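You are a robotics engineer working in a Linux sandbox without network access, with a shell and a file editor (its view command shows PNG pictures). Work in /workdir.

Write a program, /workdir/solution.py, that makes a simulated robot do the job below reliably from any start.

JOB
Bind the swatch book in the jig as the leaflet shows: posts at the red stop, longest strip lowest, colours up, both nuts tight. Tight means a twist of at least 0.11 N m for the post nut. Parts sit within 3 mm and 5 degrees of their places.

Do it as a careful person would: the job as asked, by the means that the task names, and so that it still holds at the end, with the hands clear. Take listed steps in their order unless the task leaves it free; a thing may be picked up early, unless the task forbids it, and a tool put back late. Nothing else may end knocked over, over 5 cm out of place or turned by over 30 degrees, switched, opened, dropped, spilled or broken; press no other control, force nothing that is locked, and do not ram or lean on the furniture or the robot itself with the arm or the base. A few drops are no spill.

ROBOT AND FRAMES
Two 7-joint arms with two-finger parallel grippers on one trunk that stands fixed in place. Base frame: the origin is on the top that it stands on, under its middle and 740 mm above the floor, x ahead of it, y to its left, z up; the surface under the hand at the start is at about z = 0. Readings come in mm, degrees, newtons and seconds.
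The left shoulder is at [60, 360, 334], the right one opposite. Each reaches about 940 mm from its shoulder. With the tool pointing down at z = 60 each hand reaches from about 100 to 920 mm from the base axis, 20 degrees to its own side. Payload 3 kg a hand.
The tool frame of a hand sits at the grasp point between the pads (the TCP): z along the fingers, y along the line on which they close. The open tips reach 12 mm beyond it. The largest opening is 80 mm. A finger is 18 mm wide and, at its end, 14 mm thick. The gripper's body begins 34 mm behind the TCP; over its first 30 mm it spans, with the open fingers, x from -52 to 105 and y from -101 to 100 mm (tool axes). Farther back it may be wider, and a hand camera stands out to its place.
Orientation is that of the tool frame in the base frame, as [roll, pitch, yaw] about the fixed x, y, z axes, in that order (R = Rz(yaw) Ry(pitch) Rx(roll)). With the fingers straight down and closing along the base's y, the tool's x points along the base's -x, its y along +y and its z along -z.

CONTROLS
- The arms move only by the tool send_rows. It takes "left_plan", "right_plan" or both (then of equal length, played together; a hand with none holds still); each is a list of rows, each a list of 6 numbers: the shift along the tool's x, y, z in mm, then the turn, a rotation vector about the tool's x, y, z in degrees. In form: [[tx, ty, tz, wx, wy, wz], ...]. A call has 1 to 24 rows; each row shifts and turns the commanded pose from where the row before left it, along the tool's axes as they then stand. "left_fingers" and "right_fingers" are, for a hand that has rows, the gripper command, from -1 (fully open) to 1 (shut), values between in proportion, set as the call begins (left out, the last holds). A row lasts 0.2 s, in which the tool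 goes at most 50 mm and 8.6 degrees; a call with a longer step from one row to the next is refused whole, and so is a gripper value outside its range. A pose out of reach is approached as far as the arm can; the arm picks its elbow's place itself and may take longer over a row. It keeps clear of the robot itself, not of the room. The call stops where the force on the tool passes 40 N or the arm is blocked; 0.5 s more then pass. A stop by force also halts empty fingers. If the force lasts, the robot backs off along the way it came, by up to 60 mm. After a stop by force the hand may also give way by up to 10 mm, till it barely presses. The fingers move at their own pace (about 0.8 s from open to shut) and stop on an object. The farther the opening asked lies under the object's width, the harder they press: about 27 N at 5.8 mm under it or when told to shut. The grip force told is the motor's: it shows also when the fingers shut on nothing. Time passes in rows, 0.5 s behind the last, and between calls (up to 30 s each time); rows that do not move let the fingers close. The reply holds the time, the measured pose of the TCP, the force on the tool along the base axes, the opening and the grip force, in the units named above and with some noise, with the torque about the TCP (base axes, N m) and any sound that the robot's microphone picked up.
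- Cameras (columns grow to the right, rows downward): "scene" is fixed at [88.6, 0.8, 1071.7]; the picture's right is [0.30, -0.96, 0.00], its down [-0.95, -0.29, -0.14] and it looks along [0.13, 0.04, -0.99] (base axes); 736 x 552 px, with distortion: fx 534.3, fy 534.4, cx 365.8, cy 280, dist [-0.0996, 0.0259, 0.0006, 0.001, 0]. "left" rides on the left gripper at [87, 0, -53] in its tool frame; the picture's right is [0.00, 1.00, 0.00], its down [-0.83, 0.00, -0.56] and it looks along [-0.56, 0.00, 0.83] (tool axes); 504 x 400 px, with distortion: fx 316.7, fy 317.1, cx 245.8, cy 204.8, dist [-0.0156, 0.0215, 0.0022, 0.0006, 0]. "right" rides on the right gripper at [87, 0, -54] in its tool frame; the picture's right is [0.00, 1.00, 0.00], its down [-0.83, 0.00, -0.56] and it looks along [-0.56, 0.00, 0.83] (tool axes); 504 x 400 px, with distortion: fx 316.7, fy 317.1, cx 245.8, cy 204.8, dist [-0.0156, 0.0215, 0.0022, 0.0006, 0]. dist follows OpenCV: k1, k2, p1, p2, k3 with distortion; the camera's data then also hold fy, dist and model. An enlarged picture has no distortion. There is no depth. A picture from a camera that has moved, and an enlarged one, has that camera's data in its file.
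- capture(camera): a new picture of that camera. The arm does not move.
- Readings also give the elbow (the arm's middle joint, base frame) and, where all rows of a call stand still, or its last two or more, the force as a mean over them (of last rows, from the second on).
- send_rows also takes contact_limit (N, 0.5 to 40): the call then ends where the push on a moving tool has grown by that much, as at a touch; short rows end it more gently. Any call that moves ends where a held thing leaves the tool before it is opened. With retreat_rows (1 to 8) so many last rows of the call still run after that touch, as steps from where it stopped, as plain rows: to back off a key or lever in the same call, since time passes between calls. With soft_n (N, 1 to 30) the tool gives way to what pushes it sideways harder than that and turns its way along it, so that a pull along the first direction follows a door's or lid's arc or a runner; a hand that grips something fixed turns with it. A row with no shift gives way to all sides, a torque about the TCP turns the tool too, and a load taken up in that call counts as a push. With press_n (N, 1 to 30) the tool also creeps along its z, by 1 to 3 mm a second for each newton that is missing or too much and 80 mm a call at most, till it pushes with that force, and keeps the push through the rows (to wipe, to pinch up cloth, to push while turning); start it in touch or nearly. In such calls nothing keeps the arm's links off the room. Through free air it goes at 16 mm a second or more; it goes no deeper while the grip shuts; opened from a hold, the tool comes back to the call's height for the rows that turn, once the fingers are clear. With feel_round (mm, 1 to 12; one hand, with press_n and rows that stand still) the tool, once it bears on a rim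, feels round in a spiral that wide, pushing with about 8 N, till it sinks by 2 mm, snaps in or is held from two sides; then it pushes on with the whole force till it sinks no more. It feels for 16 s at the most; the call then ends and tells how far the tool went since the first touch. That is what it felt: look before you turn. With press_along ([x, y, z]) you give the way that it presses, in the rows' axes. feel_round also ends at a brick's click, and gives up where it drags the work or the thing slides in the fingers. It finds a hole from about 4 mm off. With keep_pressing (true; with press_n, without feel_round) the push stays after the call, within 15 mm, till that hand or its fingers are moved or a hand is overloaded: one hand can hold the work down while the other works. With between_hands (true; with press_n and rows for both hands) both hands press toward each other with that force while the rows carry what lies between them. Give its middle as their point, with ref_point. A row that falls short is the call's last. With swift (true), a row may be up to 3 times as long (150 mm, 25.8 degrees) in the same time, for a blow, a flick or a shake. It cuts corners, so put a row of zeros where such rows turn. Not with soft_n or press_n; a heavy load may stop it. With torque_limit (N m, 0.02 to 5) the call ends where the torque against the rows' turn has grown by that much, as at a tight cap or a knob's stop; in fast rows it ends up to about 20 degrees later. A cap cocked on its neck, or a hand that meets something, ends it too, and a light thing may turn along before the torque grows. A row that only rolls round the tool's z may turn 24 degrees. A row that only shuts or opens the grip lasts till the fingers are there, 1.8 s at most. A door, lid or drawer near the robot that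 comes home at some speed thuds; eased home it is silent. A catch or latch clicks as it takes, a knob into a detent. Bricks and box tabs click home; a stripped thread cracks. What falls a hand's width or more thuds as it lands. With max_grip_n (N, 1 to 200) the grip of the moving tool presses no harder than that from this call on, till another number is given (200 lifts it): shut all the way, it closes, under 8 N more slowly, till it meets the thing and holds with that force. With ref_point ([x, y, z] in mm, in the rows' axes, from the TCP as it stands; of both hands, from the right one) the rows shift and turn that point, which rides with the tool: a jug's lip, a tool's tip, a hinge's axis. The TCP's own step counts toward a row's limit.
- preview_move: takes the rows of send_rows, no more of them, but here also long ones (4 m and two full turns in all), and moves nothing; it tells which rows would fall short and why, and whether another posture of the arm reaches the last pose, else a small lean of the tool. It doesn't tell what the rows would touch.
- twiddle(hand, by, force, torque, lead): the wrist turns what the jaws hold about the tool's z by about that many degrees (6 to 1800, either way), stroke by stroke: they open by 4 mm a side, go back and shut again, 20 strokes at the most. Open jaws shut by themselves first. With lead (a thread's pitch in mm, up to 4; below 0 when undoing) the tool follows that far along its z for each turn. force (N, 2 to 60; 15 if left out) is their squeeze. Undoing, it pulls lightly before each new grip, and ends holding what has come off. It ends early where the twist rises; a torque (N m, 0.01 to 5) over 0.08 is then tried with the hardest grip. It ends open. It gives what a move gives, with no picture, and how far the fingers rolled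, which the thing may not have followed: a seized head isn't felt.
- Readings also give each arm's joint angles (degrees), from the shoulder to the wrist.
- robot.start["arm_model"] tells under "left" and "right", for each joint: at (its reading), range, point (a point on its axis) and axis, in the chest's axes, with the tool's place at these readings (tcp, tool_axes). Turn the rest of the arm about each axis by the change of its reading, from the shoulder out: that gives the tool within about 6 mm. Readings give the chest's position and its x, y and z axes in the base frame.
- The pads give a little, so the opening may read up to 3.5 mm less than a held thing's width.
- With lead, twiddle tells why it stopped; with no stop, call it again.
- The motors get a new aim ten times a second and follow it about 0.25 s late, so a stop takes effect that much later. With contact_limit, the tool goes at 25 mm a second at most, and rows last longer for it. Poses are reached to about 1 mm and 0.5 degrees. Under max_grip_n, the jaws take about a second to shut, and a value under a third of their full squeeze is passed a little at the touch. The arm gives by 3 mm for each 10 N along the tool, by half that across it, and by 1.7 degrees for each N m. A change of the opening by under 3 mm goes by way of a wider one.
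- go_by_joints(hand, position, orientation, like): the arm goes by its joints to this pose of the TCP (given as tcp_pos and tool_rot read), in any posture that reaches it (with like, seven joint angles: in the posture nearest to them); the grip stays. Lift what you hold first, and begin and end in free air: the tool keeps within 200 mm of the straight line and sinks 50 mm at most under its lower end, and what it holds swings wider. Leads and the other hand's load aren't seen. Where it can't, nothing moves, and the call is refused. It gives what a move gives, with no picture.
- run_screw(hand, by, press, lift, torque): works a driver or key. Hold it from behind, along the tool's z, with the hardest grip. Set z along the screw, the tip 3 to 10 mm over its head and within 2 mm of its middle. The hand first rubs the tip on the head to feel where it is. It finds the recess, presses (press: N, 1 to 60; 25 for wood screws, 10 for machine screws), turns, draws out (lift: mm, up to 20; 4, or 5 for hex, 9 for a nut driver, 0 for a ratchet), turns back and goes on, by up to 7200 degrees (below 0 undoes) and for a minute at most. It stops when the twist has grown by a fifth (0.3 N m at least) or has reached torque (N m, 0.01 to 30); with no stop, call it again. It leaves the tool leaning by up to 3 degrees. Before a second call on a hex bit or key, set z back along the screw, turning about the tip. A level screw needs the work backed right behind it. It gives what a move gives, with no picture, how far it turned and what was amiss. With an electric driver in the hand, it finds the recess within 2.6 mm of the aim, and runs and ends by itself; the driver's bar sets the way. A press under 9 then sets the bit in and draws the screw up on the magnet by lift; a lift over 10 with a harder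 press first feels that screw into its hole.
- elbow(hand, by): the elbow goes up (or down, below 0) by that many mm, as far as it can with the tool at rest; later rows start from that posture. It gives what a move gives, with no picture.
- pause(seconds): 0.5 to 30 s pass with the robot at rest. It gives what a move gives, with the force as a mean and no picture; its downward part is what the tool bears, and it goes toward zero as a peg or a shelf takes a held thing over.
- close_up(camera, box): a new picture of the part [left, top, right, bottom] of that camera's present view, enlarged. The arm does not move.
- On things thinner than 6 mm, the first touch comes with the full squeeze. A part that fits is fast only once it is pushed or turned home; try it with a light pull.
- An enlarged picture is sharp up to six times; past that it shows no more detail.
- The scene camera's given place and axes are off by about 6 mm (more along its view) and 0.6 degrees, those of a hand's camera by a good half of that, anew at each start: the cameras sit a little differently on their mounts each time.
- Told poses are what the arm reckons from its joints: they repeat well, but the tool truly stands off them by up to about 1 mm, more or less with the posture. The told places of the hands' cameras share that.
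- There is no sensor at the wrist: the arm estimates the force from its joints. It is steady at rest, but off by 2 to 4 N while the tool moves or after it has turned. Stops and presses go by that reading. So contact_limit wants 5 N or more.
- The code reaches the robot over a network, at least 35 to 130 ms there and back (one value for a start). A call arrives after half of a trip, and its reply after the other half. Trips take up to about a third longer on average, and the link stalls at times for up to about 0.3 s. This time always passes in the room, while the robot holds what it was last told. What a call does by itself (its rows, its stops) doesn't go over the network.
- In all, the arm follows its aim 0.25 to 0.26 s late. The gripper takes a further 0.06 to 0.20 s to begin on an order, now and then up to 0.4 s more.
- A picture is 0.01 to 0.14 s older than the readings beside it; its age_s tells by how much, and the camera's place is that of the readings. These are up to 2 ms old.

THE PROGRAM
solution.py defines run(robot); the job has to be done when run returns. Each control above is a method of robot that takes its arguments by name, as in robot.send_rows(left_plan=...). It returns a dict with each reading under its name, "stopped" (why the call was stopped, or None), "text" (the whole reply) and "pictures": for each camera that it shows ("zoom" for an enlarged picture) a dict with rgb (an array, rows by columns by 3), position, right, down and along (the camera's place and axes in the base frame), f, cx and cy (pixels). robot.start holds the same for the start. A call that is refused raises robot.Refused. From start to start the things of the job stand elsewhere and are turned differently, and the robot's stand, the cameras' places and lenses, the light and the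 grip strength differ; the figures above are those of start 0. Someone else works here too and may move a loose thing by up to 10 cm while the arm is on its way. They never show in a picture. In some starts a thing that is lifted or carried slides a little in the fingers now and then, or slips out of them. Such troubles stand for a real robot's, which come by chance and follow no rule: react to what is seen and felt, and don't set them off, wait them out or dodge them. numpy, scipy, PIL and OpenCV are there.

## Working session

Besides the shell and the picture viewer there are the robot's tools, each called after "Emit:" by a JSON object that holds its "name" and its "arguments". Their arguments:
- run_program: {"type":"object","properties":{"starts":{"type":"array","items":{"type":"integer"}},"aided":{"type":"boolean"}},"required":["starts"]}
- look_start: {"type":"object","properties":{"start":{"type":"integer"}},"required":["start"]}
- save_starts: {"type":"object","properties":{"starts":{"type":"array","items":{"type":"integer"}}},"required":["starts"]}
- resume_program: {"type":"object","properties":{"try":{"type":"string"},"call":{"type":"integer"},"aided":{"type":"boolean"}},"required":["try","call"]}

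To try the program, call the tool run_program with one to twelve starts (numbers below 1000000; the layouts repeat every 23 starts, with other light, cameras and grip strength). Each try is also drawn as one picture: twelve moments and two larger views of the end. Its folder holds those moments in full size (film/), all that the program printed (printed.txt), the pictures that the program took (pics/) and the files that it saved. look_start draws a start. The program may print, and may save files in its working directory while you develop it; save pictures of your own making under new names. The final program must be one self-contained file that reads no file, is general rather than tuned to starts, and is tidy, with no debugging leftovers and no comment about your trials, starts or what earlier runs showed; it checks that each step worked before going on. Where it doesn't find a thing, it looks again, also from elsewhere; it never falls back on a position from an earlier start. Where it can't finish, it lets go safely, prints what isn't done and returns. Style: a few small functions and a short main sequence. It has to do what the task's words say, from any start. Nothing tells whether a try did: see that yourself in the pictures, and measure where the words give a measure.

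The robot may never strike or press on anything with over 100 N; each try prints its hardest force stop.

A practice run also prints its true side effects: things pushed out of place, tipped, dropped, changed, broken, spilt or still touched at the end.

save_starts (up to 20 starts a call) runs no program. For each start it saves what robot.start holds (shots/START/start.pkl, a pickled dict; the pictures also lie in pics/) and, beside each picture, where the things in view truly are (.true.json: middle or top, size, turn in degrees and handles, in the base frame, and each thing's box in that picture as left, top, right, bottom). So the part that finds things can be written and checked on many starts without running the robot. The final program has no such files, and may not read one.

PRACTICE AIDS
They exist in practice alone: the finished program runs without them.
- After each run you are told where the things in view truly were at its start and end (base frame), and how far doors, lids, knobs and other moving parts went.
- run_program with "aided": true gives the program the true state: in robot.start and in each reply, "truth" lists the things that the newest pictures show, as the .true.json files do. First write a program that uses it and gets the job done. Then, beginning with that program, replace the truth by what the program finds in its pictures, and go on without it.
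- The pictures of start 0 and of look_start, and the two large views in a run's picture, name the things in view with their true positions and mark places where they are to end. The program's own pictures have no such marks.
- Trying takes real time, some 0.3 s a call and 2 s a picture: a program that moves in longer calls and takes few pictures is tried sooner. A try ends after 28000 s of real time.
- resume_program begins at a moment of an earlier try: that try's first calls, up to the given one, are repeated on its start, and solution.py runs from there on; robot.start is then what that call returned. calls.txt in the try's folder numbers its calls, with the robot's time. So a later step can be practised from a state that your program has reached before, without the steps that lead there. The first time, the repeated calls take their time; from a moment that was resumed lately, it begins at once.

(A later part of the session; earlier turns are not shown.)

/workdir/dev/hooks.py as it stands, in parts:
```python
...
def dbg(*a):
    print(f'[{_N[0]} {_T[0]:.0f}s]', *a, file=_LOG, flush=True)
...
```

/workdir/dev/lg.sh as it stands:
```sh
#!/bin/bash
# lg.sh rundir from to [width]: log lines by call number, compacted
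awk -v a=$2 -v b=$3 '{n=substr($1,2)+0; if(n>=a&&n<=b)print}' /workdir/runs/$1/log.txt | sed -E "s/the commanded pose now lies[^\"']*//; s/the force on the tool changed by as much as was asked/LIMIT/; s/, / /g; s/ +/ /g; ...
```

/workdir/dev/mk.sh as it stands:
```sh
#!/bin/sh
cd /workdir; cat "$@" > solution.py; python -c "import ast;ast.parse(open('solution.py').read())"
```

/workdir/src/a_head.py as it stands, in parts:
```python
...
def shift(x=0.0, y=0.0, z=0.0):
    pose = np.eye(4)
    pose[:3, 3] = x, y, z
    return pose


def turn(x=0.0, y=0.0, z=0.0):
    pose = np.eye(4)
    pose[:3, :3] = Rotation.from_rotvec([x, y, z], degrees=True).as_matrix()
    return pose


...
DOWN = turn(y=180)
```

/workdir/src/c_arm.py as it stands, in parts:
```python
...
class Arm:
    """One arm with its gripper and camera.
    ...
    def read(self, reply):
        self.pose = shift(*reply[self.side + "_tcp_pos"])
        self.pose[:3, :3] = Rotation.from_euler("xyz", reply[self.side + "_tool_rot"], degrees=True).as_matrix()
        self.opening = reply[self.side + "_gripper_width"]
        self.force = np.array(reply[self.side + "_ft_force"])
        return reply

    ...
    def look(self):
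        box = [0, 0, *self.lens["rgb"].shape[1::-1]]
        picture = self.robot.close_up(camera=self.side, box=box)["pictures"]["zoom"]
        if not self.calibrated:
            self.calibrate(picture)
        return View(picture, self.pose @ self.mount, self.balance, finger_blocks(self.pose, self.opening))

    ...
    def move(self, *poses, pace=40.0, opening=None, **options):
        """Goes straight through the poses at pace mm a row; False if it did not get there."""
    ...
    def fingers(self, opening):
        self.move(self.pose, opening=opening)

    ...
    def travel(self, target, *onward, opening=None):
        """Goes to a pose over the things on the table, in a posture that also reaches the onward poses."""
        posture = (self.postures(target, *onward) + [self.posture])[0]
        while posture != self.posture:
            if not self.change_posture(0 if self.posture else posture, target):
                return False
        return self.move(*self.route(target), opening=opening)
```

View /workdir/runs/009_start5/film.png

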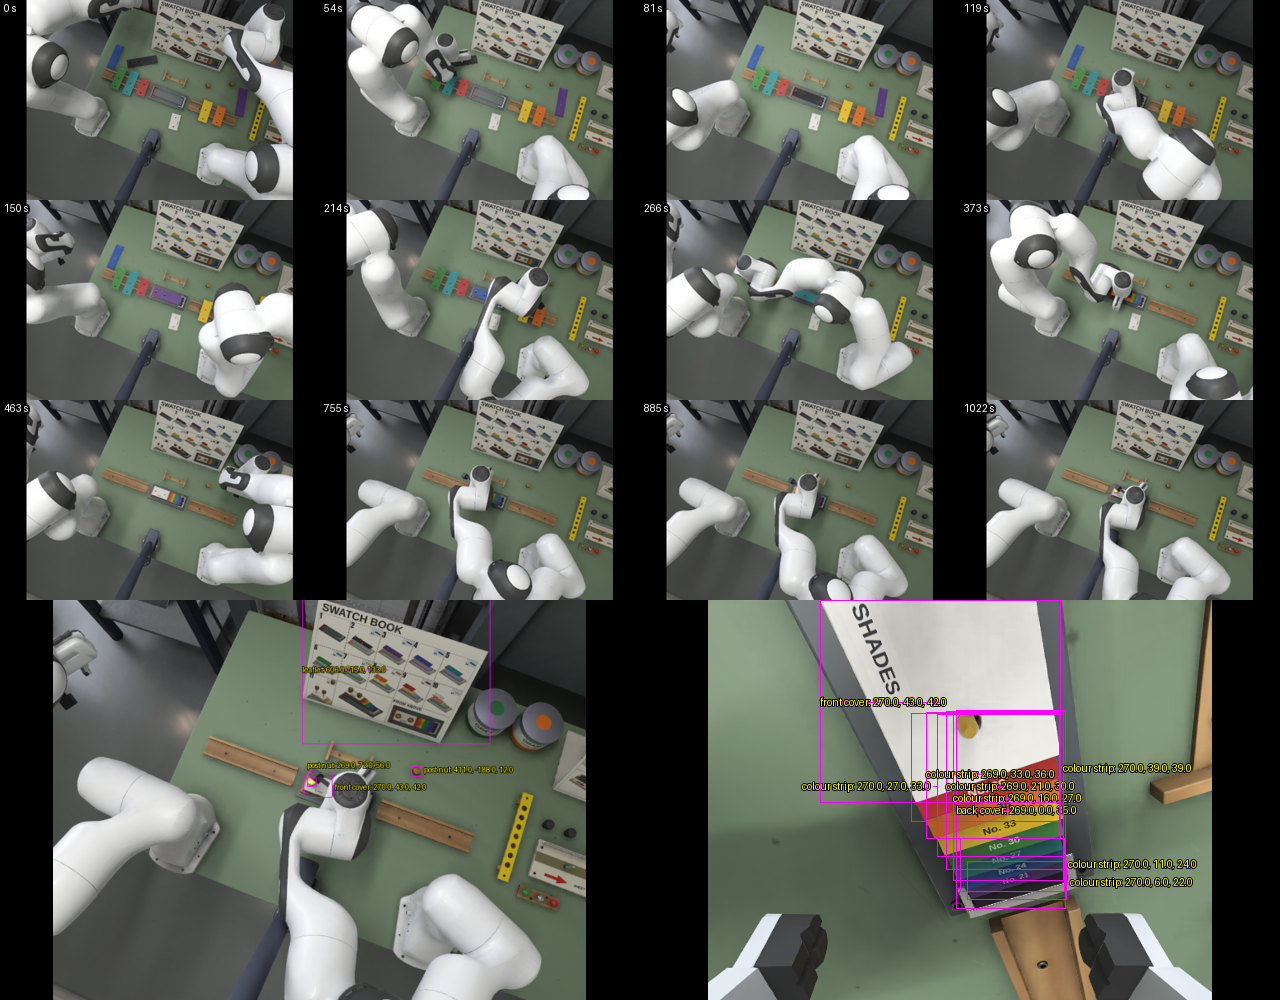

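```bash
cd /workdir && cat > dev/res.py <<'EOF'

def tool_at(x,y,z,yaw=0,lean=0): return shift(x,y,z)@turn(z=yaw)@DOWN@turn(y=lean)
def mkarms(robot):
    s=dict(robot.start)
    s['arm_model']={'left':{'point':[[60,360,0]]},'right':{'point':[[60,-360,0]]}};s['chest position']=[0,0,334]
    s['pictures']={h:robot.capture(camera=h)['pictures'][h] for h in('left','right')}
    robot.start=s
    return Arm(robot,'left'),Arm(robot,'right')
def gj(a,t,like):
    ang=Rotation.from_matrix(t[:3,:3]).as_euler("xyz",degrees=True)
    try:
        a.read(a.robot.go_by_joints(hand=a.side,position=t[:3,3].tolist(),orientation=ang.tolist(),like=[float(x) for x in like]));return True
    except a.robot.Refused: return False
EOF
cat > dev/x3.py <<'EOF'
def run(robot):
    L,R=mkarms(robot)
    if L.opening<70:
        def pol(r,az,z,yaw): return L.base@turn(z=az)@shift(r,0,z)@turn(z=yaw)@DOWN
        for (r0,z0,y0),(r1,z1,y1) in [((330,140,0),(350,140,0)),((330,140,0),(235,140,135)),((330,140,0),(235,140,0)),((330,140,60),(235,140,60)),((330,140,60),(270,120,60)),((330,110,60),(300,100,60)),((380,110,60),(280,110,60)),((330,200,60),(215,160,60)),((400,90,60),(260,90,60))]:
          for az in (50,-50):
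            if abs(r1-350)<1 and az<0: continue
            if L.posture:
                ok=gj(L,pol(*back),[-back[1],-10,0,165,0,24,back[3]]);dbg('BACK',ok)
                if not ok:return
                L.posture=0
            L.travel(pol(r0,az,z0,y0));back=(r0,az,z0,y0)
            p=int(r1<340)
            ok=gj(L,pol(r1,az,z1,y1),[-az-70*p,15 if p else -12,85*p,160,150*p,-28 if p else 24,y1-140*p])
            dbg('TRY',az,r0,z0,y0,r1,z1,y1,ok)
            if ok:L.posture=p
    else:
        for k in range(3):
            r=R.read(robot.twiddle(hand='right',by=1800,force=15,torque=0.16,lead=1.0));dbg(list(r),r['right_ft_torque'])
            if r['fingers rolled']<60:break
        R.move(shift(z=25)@R.pose);R.look()
EOF
dev/mk.sh src/[a-c]_*.py dev/res.py dev/x3.py dev/hooks.py; sed -n 343,347p runs/009_start5/calls.txt | cut -c1-150;  sed -n 24,28p runs/009_start7/calls.txt | cut -c1-150
```

```text
343 550.3 s twiddle
344 550.4 s close_up
345 613.3 s twiddle
346 613.3 s close_up
347 614.3 s send_rows
24 56.0 s close_up
25 58.6 s send_rows
26 60.7 s send_rows
```

Emit:
{"name": "resume_program", "arguments": {"try": "runs/009_start7", "call": 25}}

```text
start 7: the program ran to its end; ended at 137 s after 36 calls; force stops 0; side effects: book back is still touched; picture: runs/010_start7/film.png
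truly, at the start (base frame, mm): back cover middle [411.0, 401.0, 19.0], turned -43.0 degrees; colour strip middle [192.0, -101.0, 9.0], turned 18.0 degrees; colour strip middle [229.0, 697.0, 11.0], turned 5.0 degrees; colour strip middle [272.0, 532.0, 14.0], turned 0.0 degrees; colour strip middle [270.0, 600.0, 14.0], turned 0.0 degrees; colour strip middle [270.0, 75.0, 14.0], turned 0.0 degrees; colour strip middle [264.0, 8.0, 14.0], turned -2.0 degrees; colour strip middle [258.0, 449.0, 14.0], turned 5.0 degrees; front cover middle [270.0, 150.0, 14.0], turned 0.0 degrees; post nut middle [409.0, 153.0, 12.0], turned 79.0 degrees; post nut middle [361.0, 169.0, 12.0], turned 136.0 degrees; green ink can middle [635.0, -30.0, 46.0], turned -87.0 degrees; leaflet middle [604.0, 300.0, 133.0], turned -90.0 degrees; orange ink can middle [645.0, -165.0, 46.0], turned -80.0 degrees
truly, at the end (base frame, mm): back cover middle [328.0, 8.0, 82.0], turned -80.0 degrees; colour strip middle [192.0, -101.0, 9.0], turned 18.0 degrees; colour strip middle [229.0, 697.0, 11.0], turned 5.0 degrees; colour strip middle [272.0, 532.0, 14.0], turned 0.0 degrees; colour strip middle [270.0, 600.0, 14.0], turned 0.0 degrees; colour strip middle [270.0, 75.0, 14.0], turned 0.0 degrees; colour strip middle [264.0, 8.0, 14.0], turned -2.0 degrees; colour strip middle [258.0, 449.0, 14.0], turned 5.0 degrees; front cover middle [270.0, 150.0, 14.0], turned 0.0 degrees; keeper bar middle [335.0, -210.0, 15.0], turned 0.0 degrees; rubber wheel middle [403.0, -691.0, 22.0], turned -90.0 degrees; green ink can middle [635.0, -30.0, 46.0], turned -87.0 degrees; brush wheel middle [403.0, -611.0, 22.0], turned -90.0 degrees; thumb nut middle [400.0, -290.0, 13.0], turned 180.0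 degrees; leaflet middle [604.0, 300.0, 133.0], turned -90.0 degrees; orange ink can middle [645.0, -165.0, 46.0], turned -80.0 degrees
```

Emit:
{"name": "resume_program", "arguments": {"try": "runs/009_start5", "call": 345}}

```text
start 5: the program ran to its end; ended at 758 s after 44 calls; force stops 3, the hardest at 42 N; side effects: book front is still touched; book nut1 is still touched; picture: runs/011_start5/film.png
truly, at the start (base frame, mm): back cover middle [414.0, 214.0, 19.0], turned -60.0 degrees; colour strip middle [390.0, -400.0, 2.0], turned 7.0 degrees; colour strip middle [386.0, 372.0, 2.0], turned 0.0 degrees; colour strip middle [270.0, 225.0, 14.0], turned 0.0 degrees; colour strip middle [270.0, 300.0, 14.0], turned 0.0 degrees; colour strip middle [267.0, -221.0, 14.0], turned 1.0 degrees; colour strip middle [270.0, -300.0, 14.0], turned 0.0 degrees; colour strip middle [270.0, 150.0, 14.0], turned 0.0 degrees; front cover middle [154.0, -83.0, 2.0], turned 5.0 degrees; post nut middle [411.0, -188.0, 12.0], turned 4.0 degrees; post nut middle [467.0, -313.0, 12.0], turned 127.0 degrees; green ink can middle [635.0, -330.0, 46.0], turned -87.0 degrees; leaflet middle [606.0, -15.0, 133.0], turned -88.0 degrees; orange ink can middle [645.0, -465.0, 46.0], turned -80.0 degrees; keeper bar middle [335.0, -510.0, 15.0], turned 0.0 degrees
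truly, at the end (base frame, mm): back cover middle [268.0, 0.0, 36.0], turned -90.0 degrees; colour strip middle [269.0, 6.0, 23.0], turned -90.0 degrees; colour strip middle [269.0, 11.0, 26.0], turned -90.0 degrees; colour strip middle [268.0, 16.0, 29.0], turned -90.0 degrees; colour strip middle [268.0, 21.0, 32.0], turned -90.0 degrees; colour strip middle [268.0, 27.0, 35.0], turned -90.0 degrees; colour strip middle [267.0, 33.0, 38.0], turned -90.0 degrees; colour strip middle [267.0, 39.0, 41.0], turned -91.0 degrees; front cover middle [267.0, 43.0, 44.0], turned -91.0 degrees; post nut middle [411.0, -188.0, 12.0], turned 4.0 degrees; post nut middle [266.0, 72.0, 57.0], turned -19.0 degrees; leaflet middle [606.0, -15.0, 133.0], turned -88.0 degrees
```

```bash
cd /workdir; ls runs | tail -3; grep -E "TRY|BACK|gj " runs/010*/log.txt | cut -c1-200; cut -c1-900 runs/011*/log.txt
```

```text
009_start7
010_start7
011_start5
[4 64s]    gj l [285.0, 628.4, 139.6] [-180.0, 0.0, -129.8] F [0.1, -1.0, -3.3] w 57.1 q [-54, -10, 5, 165, 2, 25, -1]  
[4 64s] TRY 50 330 140 0 350 140 0 True
[6 65s] TRY 50 330 140 0 235 140 135 False
[8 69s] TRY -50 330 140 0 235 140 135 False
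[10 74s] TRY 50 330 140 0 235 140 0 False
[12 78s] TRY -50 330 140 0 235 140 0 False
[14 84s] TRY 50 330 140 60 235 140 60 False
[16 88s] TRY -50 330 140 60 235 140 60 False
[18 92s] TRY 50 330 140 60 270 120 60 False
[20 97s] TRY -50 330 140 60 270 120 60 False
[22 102s] TRY 50 330 110 60 300 100 60 False
[24 106s] TRY -50 330 110 60 300 100 60 False
[26 111s] TRY 50 380 110 60 280 110 60 False
[28 116s] TRY -50 380 110 60 280 110 60 False
[30 121s] TRY 50 330 200 60 215 160 60 False
[32 125s] TRY -50 330 200 60 215 160 60 False
[34 131s] TRY 50 400 90 60 260 90 60 False
[36 137s] TRY -50 400 90 60 260 90 60 False
[3 615s]    travel l [272.2, 612.6, 139.8] [-180.0, -0.1, -129.9] F [4.4, -5.3, -4.5] w 57.8 q [-52, -14, 2, 169, 1, 25, -1]  
[4 616s]    gj l [284.8, 627.7, 139.7] [-180.0, -0.1, -129.9] F [1.7, -6.5, -3.9] w 57.8 q [-52, -10, 2, 165, 1, 25, 0]  
[4 616s] TRY 50 330 140 0 350 140 0 True
[5 617s]    travel l [272.1, 613.8, 139.6] [-180.0, 0.0, -129.9] F [3.6, -7.2, -4.9] w 57.8 q [-54, -14, 4, 169, 2, 25, -2]  
[6 621s]    gj l [210.8, 539.6, 140.0] [-179.9, 0.1, 4.9] F [4.1, -8.2, -7.1] w 57.8 q [-140, 21, 102, 158, 140, -33, 4]  
[6 621s] TRY 50 330 140 0 235 140 135 True
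[7 625s]    gj l [271.8, 612.9, 139.7] [-180.0, 0.1, -130.0] F [3.8, -4.5, -4.6] w 57.8 q [-53, -14, 4, 169, 2, 25, -1]  
[7 625s] BACK True
[8 631s]    travel l [346.5, 198.0, 140.3] [180.0, -0.1, 156.0] F [2.6, -2.3, -2.9] w 57.8 q [94, -41, -78, 164, -62, 47, 48]  ['left hand out of reach, approached as far as the arm can: row 15 (row 15: the arm would meet the other arm; short by 25.0 mm and 5.0 degrees)']
[9 631s]   REFUSED go_by_joints it found no way there; nothing moved
[9 631s] TRY -50 330 140 0 235 140 135 False
[10 635s]    travel l [270.8, 613.5, 139.5] [-179.7, 0.0, -129.7] F [4.2, -6.2, -4.9] w 57.8 q [17, -51, -82, 163, -69, 55, 46]  
[11 641s]    gj l [211.2, 539.3, 139.8] [180.0, 0.0, -129.9] F [1.5, -5.0, -5.0] w 57.8 q [-142, 16, 103, 157, 147, -31, -139]  
[11 641s] TRY 50 330 140 0 235 140 0 True
[12 645s]    gj l [272.1, 613.2, 140.3] [179.9, 0.1, -130.1] F [4.6, -4.4, -7.0] w 57.8 q [-53, -14, 4, 169, 2, 25, -1]  
[12 645s] BACK True
[13 651s]    travel l [347.1, 196.9, 140.7] [179.9, 0.0, 155.9] F [2.1, -0.4, -3.4] w 57.8 q [94, -41, -78, 164, -62, 47, 48]  ['left hand out of reach, approached as far as the arm can: row 15 (row 15: the arm would meet the other arm; short by 24.0 mm and 4.0 degrees)']
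[14 651s]   REFUSED go_by_joints it found no way there; nothing moved
[14 651s] TRY -50 330 140 0 235 140 0 False
[15 656s]    travel l [271.2, 613.6, 137.3] [180.0, -0.5, -69.9] F [3.6, -7.9, -6.2] w 57.8 q [15, -41, -80, 163, -63, 46, 102]  
[16 662s]    gj l [211.0, 540.1, 140.4] [180.0, 0.0, -70.1] F [1.8, -7.9, -7.7] w 57.8 q [-140, 21, 103, 158, 140, -33, -72]  
[16 662s] TRY 50 330 140 60 235 140 60 True
[17 666s]    gj l [272.0, 613.2, 139.9] [-179.9, 0.0, -70.0] F [5.1, -7.4, -7.6] w 57.8 q [-52, -14, 3, 169, 2, 25, 59]  
[17 666s] BACK True
[18 670s]    travel l [333.4, 176.7, 141.3] [-179.6, -0.2, -148.3] F [6.7, -0.9, -1.4] w 57.8 q [19, -15, 17, 169, 11, 25, 58]  ['left hand out of reach, approached as far as the arm can: row 16 (row 16: the arm would meet the other arm; short by 37.0 mm and 7.0 degrees)']
[19 670s]   REFUSED go_by_joints it found no way there; nothing moved
[19 670s] TRY -50 330 140 60 235 140 60 False
[20 674s]    travel l [274.3, 613.0, 142.0] [-179.7, 0.2, -70.6] F [4.8, -9.2, -5.0] w 57.8 q [-38, -14, -14, 169, -8, 25, 65]  
[21 679s]    gj l [233.8, 567.2, 119.9] [-179.9, -0.1, -70.1] F [3.2, -6.8, -7.1] w 57.8 q [-116, 18, 77, 152, 142, -30, -76]  
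[21 679s] TRY 50 330 140 60 270 120 60 True
[22 683s]    gj l [272.5, 612.6, 140.0] [179.8, 0.0, -69.9] F [4.5, -9.0, -7.7] w 57.8 q [-53, -14, 3, 169, 2, 25, 59]  
[22 683s] BACK True
[23 687s]    travel l [328.8, 169.5, 142.3] [-178.9, -0.6, -148.5] F [14.4, 6.8, 1.1] w 57.8 q [22, -15, 16, 169, 12, 25, 58]  ['left hand out of reach, approached as far as the arm can: row 16 (row 16: the arm would meet the other arm; short by 28.0 mm and 5.0 degrees)']
[24 687s]   REFUSED go_by_joints it found no way there; nothing moved
[24 687s] TRY -50 330 140 60 270 120 60 False
[25 691s]    travel l [285.6, 615.0, 117.5] [-179.4, 1.3, -72.2] F [3.7, -9.2, -6.1] w 57.8 q [-34, -7, -16, 168, -9, 18, 66]  
[26 696s]    gj l [252.8, 590.2, 100.3] [-179.8, 0.2, -70.1] F [3.8, -7.2, -5.7] w 57.8 q [-104, 24, 65, 147, 133, -30, -68]  
[26 696s] TRY 50 330 110 60 300 100 60 True
[27 699s]    gj l [272.2, 613.1, 110.0] [-180.0, -0.2, -69.8] F [2.7, -8.1, -5.4] w 57.8 q [-52, -6, 2, 169, 1, 18, 59]  
[27 699s] BACK True
[28 704s]    travel l [330.8, 175.0, 107.8] [180.0, -1.2, -146.8] F [2.5, -7.0, -4.3] w 57.8 q [38, -6, -4, 169, 2, 18, 65]  ['left hand out of reach, approached as far as the arm can: row 16 (row 16: the arm would meet the other arm; short by 10.0 mm and 2.0 degrees)', 'stops so far: 1, the hardest at 42 N', 'stopped in row 17 (right hand): the force on the tool passed its limit at 42 N (the readings are from after the stop) (hand on the other arm); the commanded pose is now the measured one']
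[29 704s]   REFUSED go_by_joints it found no way there; nothing moved
[29 704s] TRY -50 330 110 60 300 100 60 False
[30 708s]    travel l [313.2, 652.4, 114.3] [-179.7, 0.3, -70.9] F [3.7, -8.2, -5.9] w 57.8 q [-11, 0, -38, 159, 0, 20, 60]  ['stops so far: 1, the hardest at 42 N']
[31 712s]    gj l [239.8, 574.6, 110.3] [179.8, 0.1, -70.1] F [5.7, -6.9, -5.1] w 57.8 q [-111, 22, 72, 150, 136, -30, -70]  ['stops so far: 1, the hardest at 42 N']
[31 712s] TRY 50 380 110 60 280 110 60 True
[32 716s]    gj l [303.7, 650.9, 109.8] [-180.0, -0.3, -69.9] F [4.1, -7.5, -5.5] w 57.8 q [-60, 0, 10, 160, 0, 20, 60]  ['stops so far: 1, the hardest at 42 N']
[32 716s] BACK True
[33 722s]    travel l [331.8, 176.6, 107.7] [179.3, -0.1, -148.5] F [3.6, -3.9, -4.7] w 57.8 q [15, -7, 21, 169, 7, 18, 61]  ['left hand out of reach, approached as far as the arm can: row 19 (row 19: the arm would meet the other arm; short by 11.0 mm and 2.0 degrees)', 'stops so far: 2, the hardest at 42 N', 'stopped in row 19 (right hand): the force on the tool passed its limit at 40 N (the readings are from after the stop) (hand on the other arm); the commanded pose is now the measured one']
[34 722s]   REFUSED go_by_joints it found no way there; nothing moved
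[34 722s] TRY -50 380 110 60 280 110 60 False
[35 726s]    travel l [272.5, 612.7, 200.0] [-179.7, 0.0, -70.2] F [4.6, -9.0, -7.8] w 57.8 q [-40, -26, -12, 167, -8, 39, 66]  ['stops so far: 2, the hardest at 42 N']
[36 730s]    gj l [198.2, 524.7, 159.6] [-179.9, 0.2, -69.8] F [3.3, -5.6, -6.3] w 57.8 q [-164, 17, 124, 160, 153, -33, -86]  ['stops so far: 2, the hardest at 42 N']
[36 730s] TRY 50 330 200 60 215 160 60 True
[37 735s]    gj l [271.9, 612.6, 200.5] [-179.9, -0.3, -70.0] F [4.6, -6.9, -6.6] w 57.8 q [-53, -26, 3, 167, 3, 39, 58]  ['stops so far: 2, the hardest at 42 N']
[37 735s] BACK True
[38 739s]    travel l [320.3, 159.3, 197.3] [179.6, -0.1, -152.8] F [3.4, -4.2, -4.2] w 57.8 q [10, -29, 33, 166, 23, 42, 48]  ['left hand out of reach, approached as far as the arm can: row 16 (row 16: the arm would meet the other arm; short by 16.0 mm and 3.0 degrees)', 'stops so far: 2, the hardest at 42 N']
[39 739s]   REFUSED go_by_joints it found no way there; nothing moved
[39 739s] TRY -50 330 200 60 215 160 60 False
[40 743s]    travel l [316.7, 666.2, 89.1] [179.9, -0.1, -70.0] F [3.3, -9.1, -5.4] w 57.8 q [-49, 7, -1, 156, 0, 18, 60]  ['stops so far: 2, the hardest at 42 N']
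[41 747s]    gj l [227.2, 559.2, 89.8] [180.0, -0.1, -69.9] F [5.7, -7.4, -5.0] w 57.8 q [-102, 18, 63, 154, 138, -24, -70]  ['stops so far: 2, the hardest at 42 N']
[41 747s] TRY 50 400 90 60 260 90 60 True
[42 751s]    gj l [317.1, 666.5, 90.2] [180.0, 0.1, -70.1] F [4.0, -7.6, -6.2] w 57.8 q [-48, 6, -1, 156, 0, 17, 60]  ['stops so far: 2, the hardest at 42 N']
[42 751s] BACK True
[43 758s]    travel l [335.0, 160.3, 89.7] [-180.0, -0.4, -150.0] F [3.0, -3.8, -5.8] w 57.8 q [-58, 13, 83, 164, -42, 19, 95]  ['left hand out of reach, approached as far as the arm can: row 20 (row 20: the arm would meet the other arm; short by 38.0 mm and 6.0 degrees)', 'stops so far: 3, the hardest at 42 N', 'stopped in row 20 (left hand): the force on the tool passed its limit at 40 N (the readings are from after the stop) (hand on the other arm); the commanded pose is now the measured one']
[44 758s]   REFUSED go_by_joints it found no way there; nothing moved
[44 758s] TRY -50 400 90 60 260 90 60 False
[44 758s] cpu 0.30514618400000004
```

```bash
cd /workdir && cat > dev/x3.py <<'EOF'
def run(robot):
    L,R=mkarms(robot)
    if robot.start['t']<300:
        def pol(r,az,z,yaw,lean): return L.base@turn(z=az)@shift(r,0,z)@turn(y=-lean)@turn(z=yaw)@DOWN
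        for (r0,z0,y0,l0),(r1,z1,y1,l1),p in [((405,117,0,15),(302,116,135,15),1),((405,117,0,15),(302,116,-135,15),-1),((405,117,-140,15),(302,116,160,15),1),((405,117,0,15),(260,100,60,0),1),((420,120,0,18),(340,120,60,18),1)]:
          for az in (55,-55):
            if L.posture:
                ok=gj(L,pol(*back),[-back[1],0,0,170,0,0,back[3]]);dbg('BACK',ok)
                if not ok:return
                L.posture=0
            L.travel(pol(r0,az,z0,y0,l0));back=(r0,az,z0,y0,l0)
            ok=gj(L,pol(r1,az,z1,y1,l1),[-az-70*p,10,70*p,160,135*p,-12,y1-130*p])
            dbg('TRY',az,r0,z0,y0,r1,z1,y1,ok)
            if ok:
                L.posture=p
                if l0==18: L.travel(tool_at(270,316,60,90));L.travel(pol(r1,az,z1,y1,l1))
    else:
        for k in range(3):
            r=R.read(robot.twiddle(hand='right',by=1800,force=15,torque=0.16,lead=1.0));dbg(list(r),r['right_ft_torque'])
            if r['stopped']:break
        r=R.read(robot.twiddle(hand='right',by=1800,force=15,torque=0.16,lead=1.0))
        R.fingers(0)
        dbg(robot.pause(seconds=1)['right_ft_torque'])
        for k in range(3):
            dbg(R.read(robot.send_rows(right_plan=[[0,0,0,0,0,.3]]+[[0]*6]*4))['right_ft_torque'])
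        R.fingers(36)
        R.move(shift(z=25)@R.pose);R.look()
EOF
dev/mk.sh src/[a-c]_*.py dev/res.py dev/x3.py dev/hooks.py
```

```text
(no output)
```

Emit:
{"name": "resume_program", "arguments": {"try": "runs/009_start7", "call": 25}}

```text
start 7: the program ran to its end; ended at 106 s after 18 calls; force stops 0; side effects: book back is still touched; picture: runs/012_start7/film.png
truly, at the start (base frame, mm): back cover middle [411.0, 401.0, 19.0], turned -43.0 degrees; colour strip middle [192.0, -101.0, 9.0], turned 18.0 degrees; colour strip middle [229.0, 697.0, 11.0], turned 5.0 degrees; colour strip middle [272.0, 532.0, 14.0], turned 0.0 degrees; colour strip middle [270.0, 600.0, 14.0], turned 0.0 degrees; colour strip middle [270.0, 75.0, 14.0], turned 0.0 degrees; colour strip middle [264.0, 8.0, 14.0], turned -2.0 degrees; colour strip middle [258.0, 449.0, 14.0], turned 5.0 degrees; front cover middle [270.0, 150.0, 14.0], turned 0.0 degrees; post nut middle [409.0, 153.0, 12.0], turned 79.0 degrees; post nut middle [361.0, 169.0, 12.0], turned 136.0 degrees; green ink can middle [635.0, -30.0, 46.0], turned -87.0 degrees; leaflet middle [604.0, 300.0, 133.0], turned -90.0 degrees; orange ink can middle [645.0, -165.0, 46.0], turned -80.0 degrees
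truly, at the end (base frame, mm): back cover middle [251.0, 592.0, 93.0], turned 25.0 degrees; colour strip middle [192.0, -101.0, 9.0], turned 18.0 degrees; colour strip middle [229.0, 697.0, 11.0], turned 5.0 degrees; colour strip middle [272.0, 532.0, 14.0], turned 0.0 degrees; colour strip middle [270.0, 600.0, 14.0], turned 0.0 degrees; colour strip middle [270.0, 75.0, 14.0], turned 0.0 degrees; colour strip middle [264.0, 8.0, 14.0], turned -2.0 degrees; colour strip middle [258.0, 449.0, 14.0], turned 5.0 degrees; front cover middle [270.0, 150.0, 14.0], turned 0.0 degrees; post nut middle [409.0, 153.0, 12.0], turned 79.0 degrees; post nut middle [361.0, 169.0, 12.0], turned 136.0 degrees; rubber wheel middle [403.0, -691.0, 22.0], turned -90.0 degrees; brush wheel middle [403.0, -611.0, 22.0], turned -90.0 degrees; plastic ball middle [197.0, -367.0, 16.0], turned -90.0 degrees
```

Emit:
{"name": "resume_program", "arguments": {"try": "runs/009_start5", "call": 345}}

```text
start 5: the program ran to its end; ended at 661 s after 12 calls; force stops 0; side effects: none; picture: runs/013_start5/film.png
truly, at the start (base frame, mm): back cover middle [414.0, 214.0, 19.0], turned -60.0 degrees; colour strip middle [390.0, -400.0, 2.0], turned 7.0 degrees; colour strip middle [386.0, 372.0, 2.0], turned 0.0 degrees; colour strip middle [270.0, 225.0, 14.0], turned 0.0 degrees; colour strip middle [270.0, 300.0, 14.0], turned 0.0 degrees; colour strip middle [267.0, -221.0, 14.0], turned 1.0 degrees; colour strip middle [270.0, -300.0, 14.0], turned 0.0 degrees; colour strip middle [270.0, 150.0, 14.0], turned 0.0 degrees; front cover middle [154.0, -83.0, 2.0], turned 5.0 degrees; post nut middle [411.0, -188.0, 12.0], turned 4.0 degrees; post nut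 middle [467.0, -313.0, 12.0], turned 127.0 degrees; green ink can middle [635.0, -330.0, 46.0], turned -87.0 degrees; leaflet middle [606.0, -15.0, 133.0], turned -88.0 degrees; orange ink can middle [645.0, -465.0, 46.0], turned -80.0 degrees; keeper bar middle [335.0, -510.0, 15.0], turned 0.0 degrees
truly, at the end (base frame, mm): back cover middle [270.0, -1.0, 35.0], turned -91.0 degrees; colour strip middle [270.0, 6.0, 22.0], turned -90.0 degrees; colour strip middle [270.0, 10.0, 24.0], turned -91.0 degrees; colour strip middle [270.0, 16.0, 27.0], turned -91.0 degrees; colour strip middle [270.0, 21.0, 30.0], turned -91.0 degrees; colour strip middle [270.0, 27.0, 33.0], turned -91.0 degrees; colour strip middle [270.0, 33.0, 36.0], turned -91.0 degrees; colour strip middle [270.0, 38.0, 39.0], turned -91.0 degrees; front cover middle [270.0, 43.0, 42.0], turned -90.0 degrees; post nut middle [411.0, -188.0, 12.0], turned 4.0 degrees; post nut middle [271.0, 71.0, 55.0], turned -164.0 degrees; leaflet middle [606.0, -15.0, 133.0], turned -88.0 degrees
```

```bash
cd /workdir; dev/lg.sh 012_start7 0 99 | sed -E 's/F \[[^]]*\] w [0-9.]*//' | cut -c1-130; dev/lg.sh 013_start5 0 99 700
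```

```text
[3 62s] travel l [292.4 692.2 116.9] [179.9 15.1 -124.9]  q [34 -24 -103 155 -80 19 58] 
[4 62s] REFUSED go_by_joints it found no way there; nothing moved
[4 62s] TRY 55 405 117 0 302 116 135 False
[5 69s] travel l [290.2 27.8 116.8] [-180.0 15.1 124.9]  q [145 21 -75 156 78 16 -57] 
[6 69s] REFUSED go_by_joints it found no way there; nothing moved
[6 69s] TRY -55 405 117 0 302 116 135 False
[7 75s] travel l [293.5 691.6 118.9] [179.7 15.2 -125.0]  q [40 31 -80 155 84 25 -59] 
[8 75s] REFUSED go_by_joints it found no way there; nothing moved
[8 75s] TRY 55 405 117 0 302 116 -135 False
[9 80s] travel l [291.0 28.1 118.6] [180.0 15.4 125.0]  q [151 35 -81 155 87 28 -60] 
[10 80s] REFUSED go_by_joints it found no way there; nothing moved
[10 80s] TRY -55 405 117 0 302 116 -135 False
[11 86s] travel l [292.7 692.0 118.0] [170.5 -11.6 96.0]  q [41 36 -81 155 87 30 -200] 
[12 86s] REFUSED go_by_joints it found no way there; nothing moved
[12 86s] TRY 55 405 117 -140 302 116 160 False
[13 91s] travel l [291.5 28.3 117.7] [170.2 -11.5 -13.9]  q [155 55 -84 155 95 48 -200] 
[14 91s] REFUSED go_by_joints it found no way there; nothing moved
[14 91s] TRY -55 405 117 -140 302 116 160 False
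[15 97s] travel l [348.2 519.4 117.9] [176.8 7.1 158.7]  q [82 54 -92 165 87 55 -107] 
[16 100s] travel l [294.0 691.6 117.3] [-179.9 15.0 -125.3]  q [45 56 -84 155 95 48 -60] 
[17 106s] gj l [209.3 572.7 100.3] [180.0 0.3 -65.2]  q [-113 17 69 154 139 -26 -72] 
[17 106s] TRY 55 405 117 0 260 100 60 True
[18 106s] REFUSED go_by_joints it found no way there; nothing moved
[18 106s] BACK False
[18 106s] cpu 0.1554620419999999
[3 639s] _run_code r [269.7 71.4 62.2] [179.8 0.3 178.3] F [6.3 0.0 -1.1] w 37.0 q [70 20 -5 141 5 19 62] {'by': 1800 'force': 15 'torque': 0.16 'lead': 1.0} ['fingers rolled: 142.0' 'strokes: 3' 'stopped: the twist at the wrist rose to the torque asked for']
[3 639s] ['stopped' 'text' 't' 'left_tcp_pos' 'left_tool_rot' 'left_ft_force' 'left_mean force' 'left_ft_torque' 'left_gripper_width' 'left_gripper_force' 'left_joint angles' 'left_elbow' 'right_tcp_pos' 'right_tool_rot' 'right_ft_force' 'right_mean force' 'right_ft_torque' 'right_gripper_width' 'right_gripper_force' 'right_joint angles' 'right_elbow' 'chest position' 'chest axes' 'fingers rolled' 'strokes' 'pictures'] [-0.1 0.58 0.0]
[4 652s] _run_code r [270.0 71.5 62.0] [179.9 0.3 172.0] F [5.9 -0.7 -1.7] w 37.0 q [71 20 -6 140 6 19 68] {'by': 1800 'force': 15 'torque': 0.16 'lead': 1.0} ['fingers rolled: 2.0' 'strokes: 2' 'stopped: the twist at the wrist rose to the torque asked for']
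[5 653s] fingers r [270.1 71.5 62.1] [179.9 0.3 172.1] F [5.9 -0.3 -2.3] w 22.7 q [71 20 -6 140 6 19 68] 
[6 654s] _run_code r [270.1 71.5 62.1] [179.9 0.3 172.1] F [6.0 -0.9 -2.0] w 22.7 q [71 20 -6 140 6 19 68] {'seconds': 1} 
[6 654s] [-0.25 0.55 0.02]
[7 656s] _run_code r [270.1 71.5 62.1] [179.9 0.3 172.1] F [6.7 -0.6 -2.3] w 22.7 q [71 20 -6 140 6 19 68] 
[7 656s] [-0.02 0.57 0.01]
[8 657s] _run_code r [270.1 71.4 62.1] [179.9 0.3 171.6] F [5.7 -1.6 -0.8] w 22.7 q [71 20 -6 140 6 19 68] 
[8 657s] [-0.23 0.47 0.01]
[9 659s] _run_code r [270.1 71.5 62.1] [179.9 0.3 171.6] F [6.6 -0.6 -2.0] w 22.7 q [71 20 -6 140 6 19 68] 
[9 659s] [-0.22 0.54 0.04]
[10 660s] fingers r [270.3 71.4 62.1] [179.9 0.3 171.4] F [6.4 -0.4 -2.1] w 36.7 q [72 20 -6 140 6 19 69] 
[11 660s] r [269.3 71.3 86.4] [179.9 0.3 171.4] F [5.9 1.2 -3.4] w 36.7 q [72 16 -7 141 4 23 70] 
[12 660s] FIT calibrate view 12 [0.96 -0.41 -5.67 -0.12 0.17] q 0.99 moved [-6.26 5.59 -5.73 0.15 -0.08 -0.13]
[12 660s] cpu 1.6517718060000002
```

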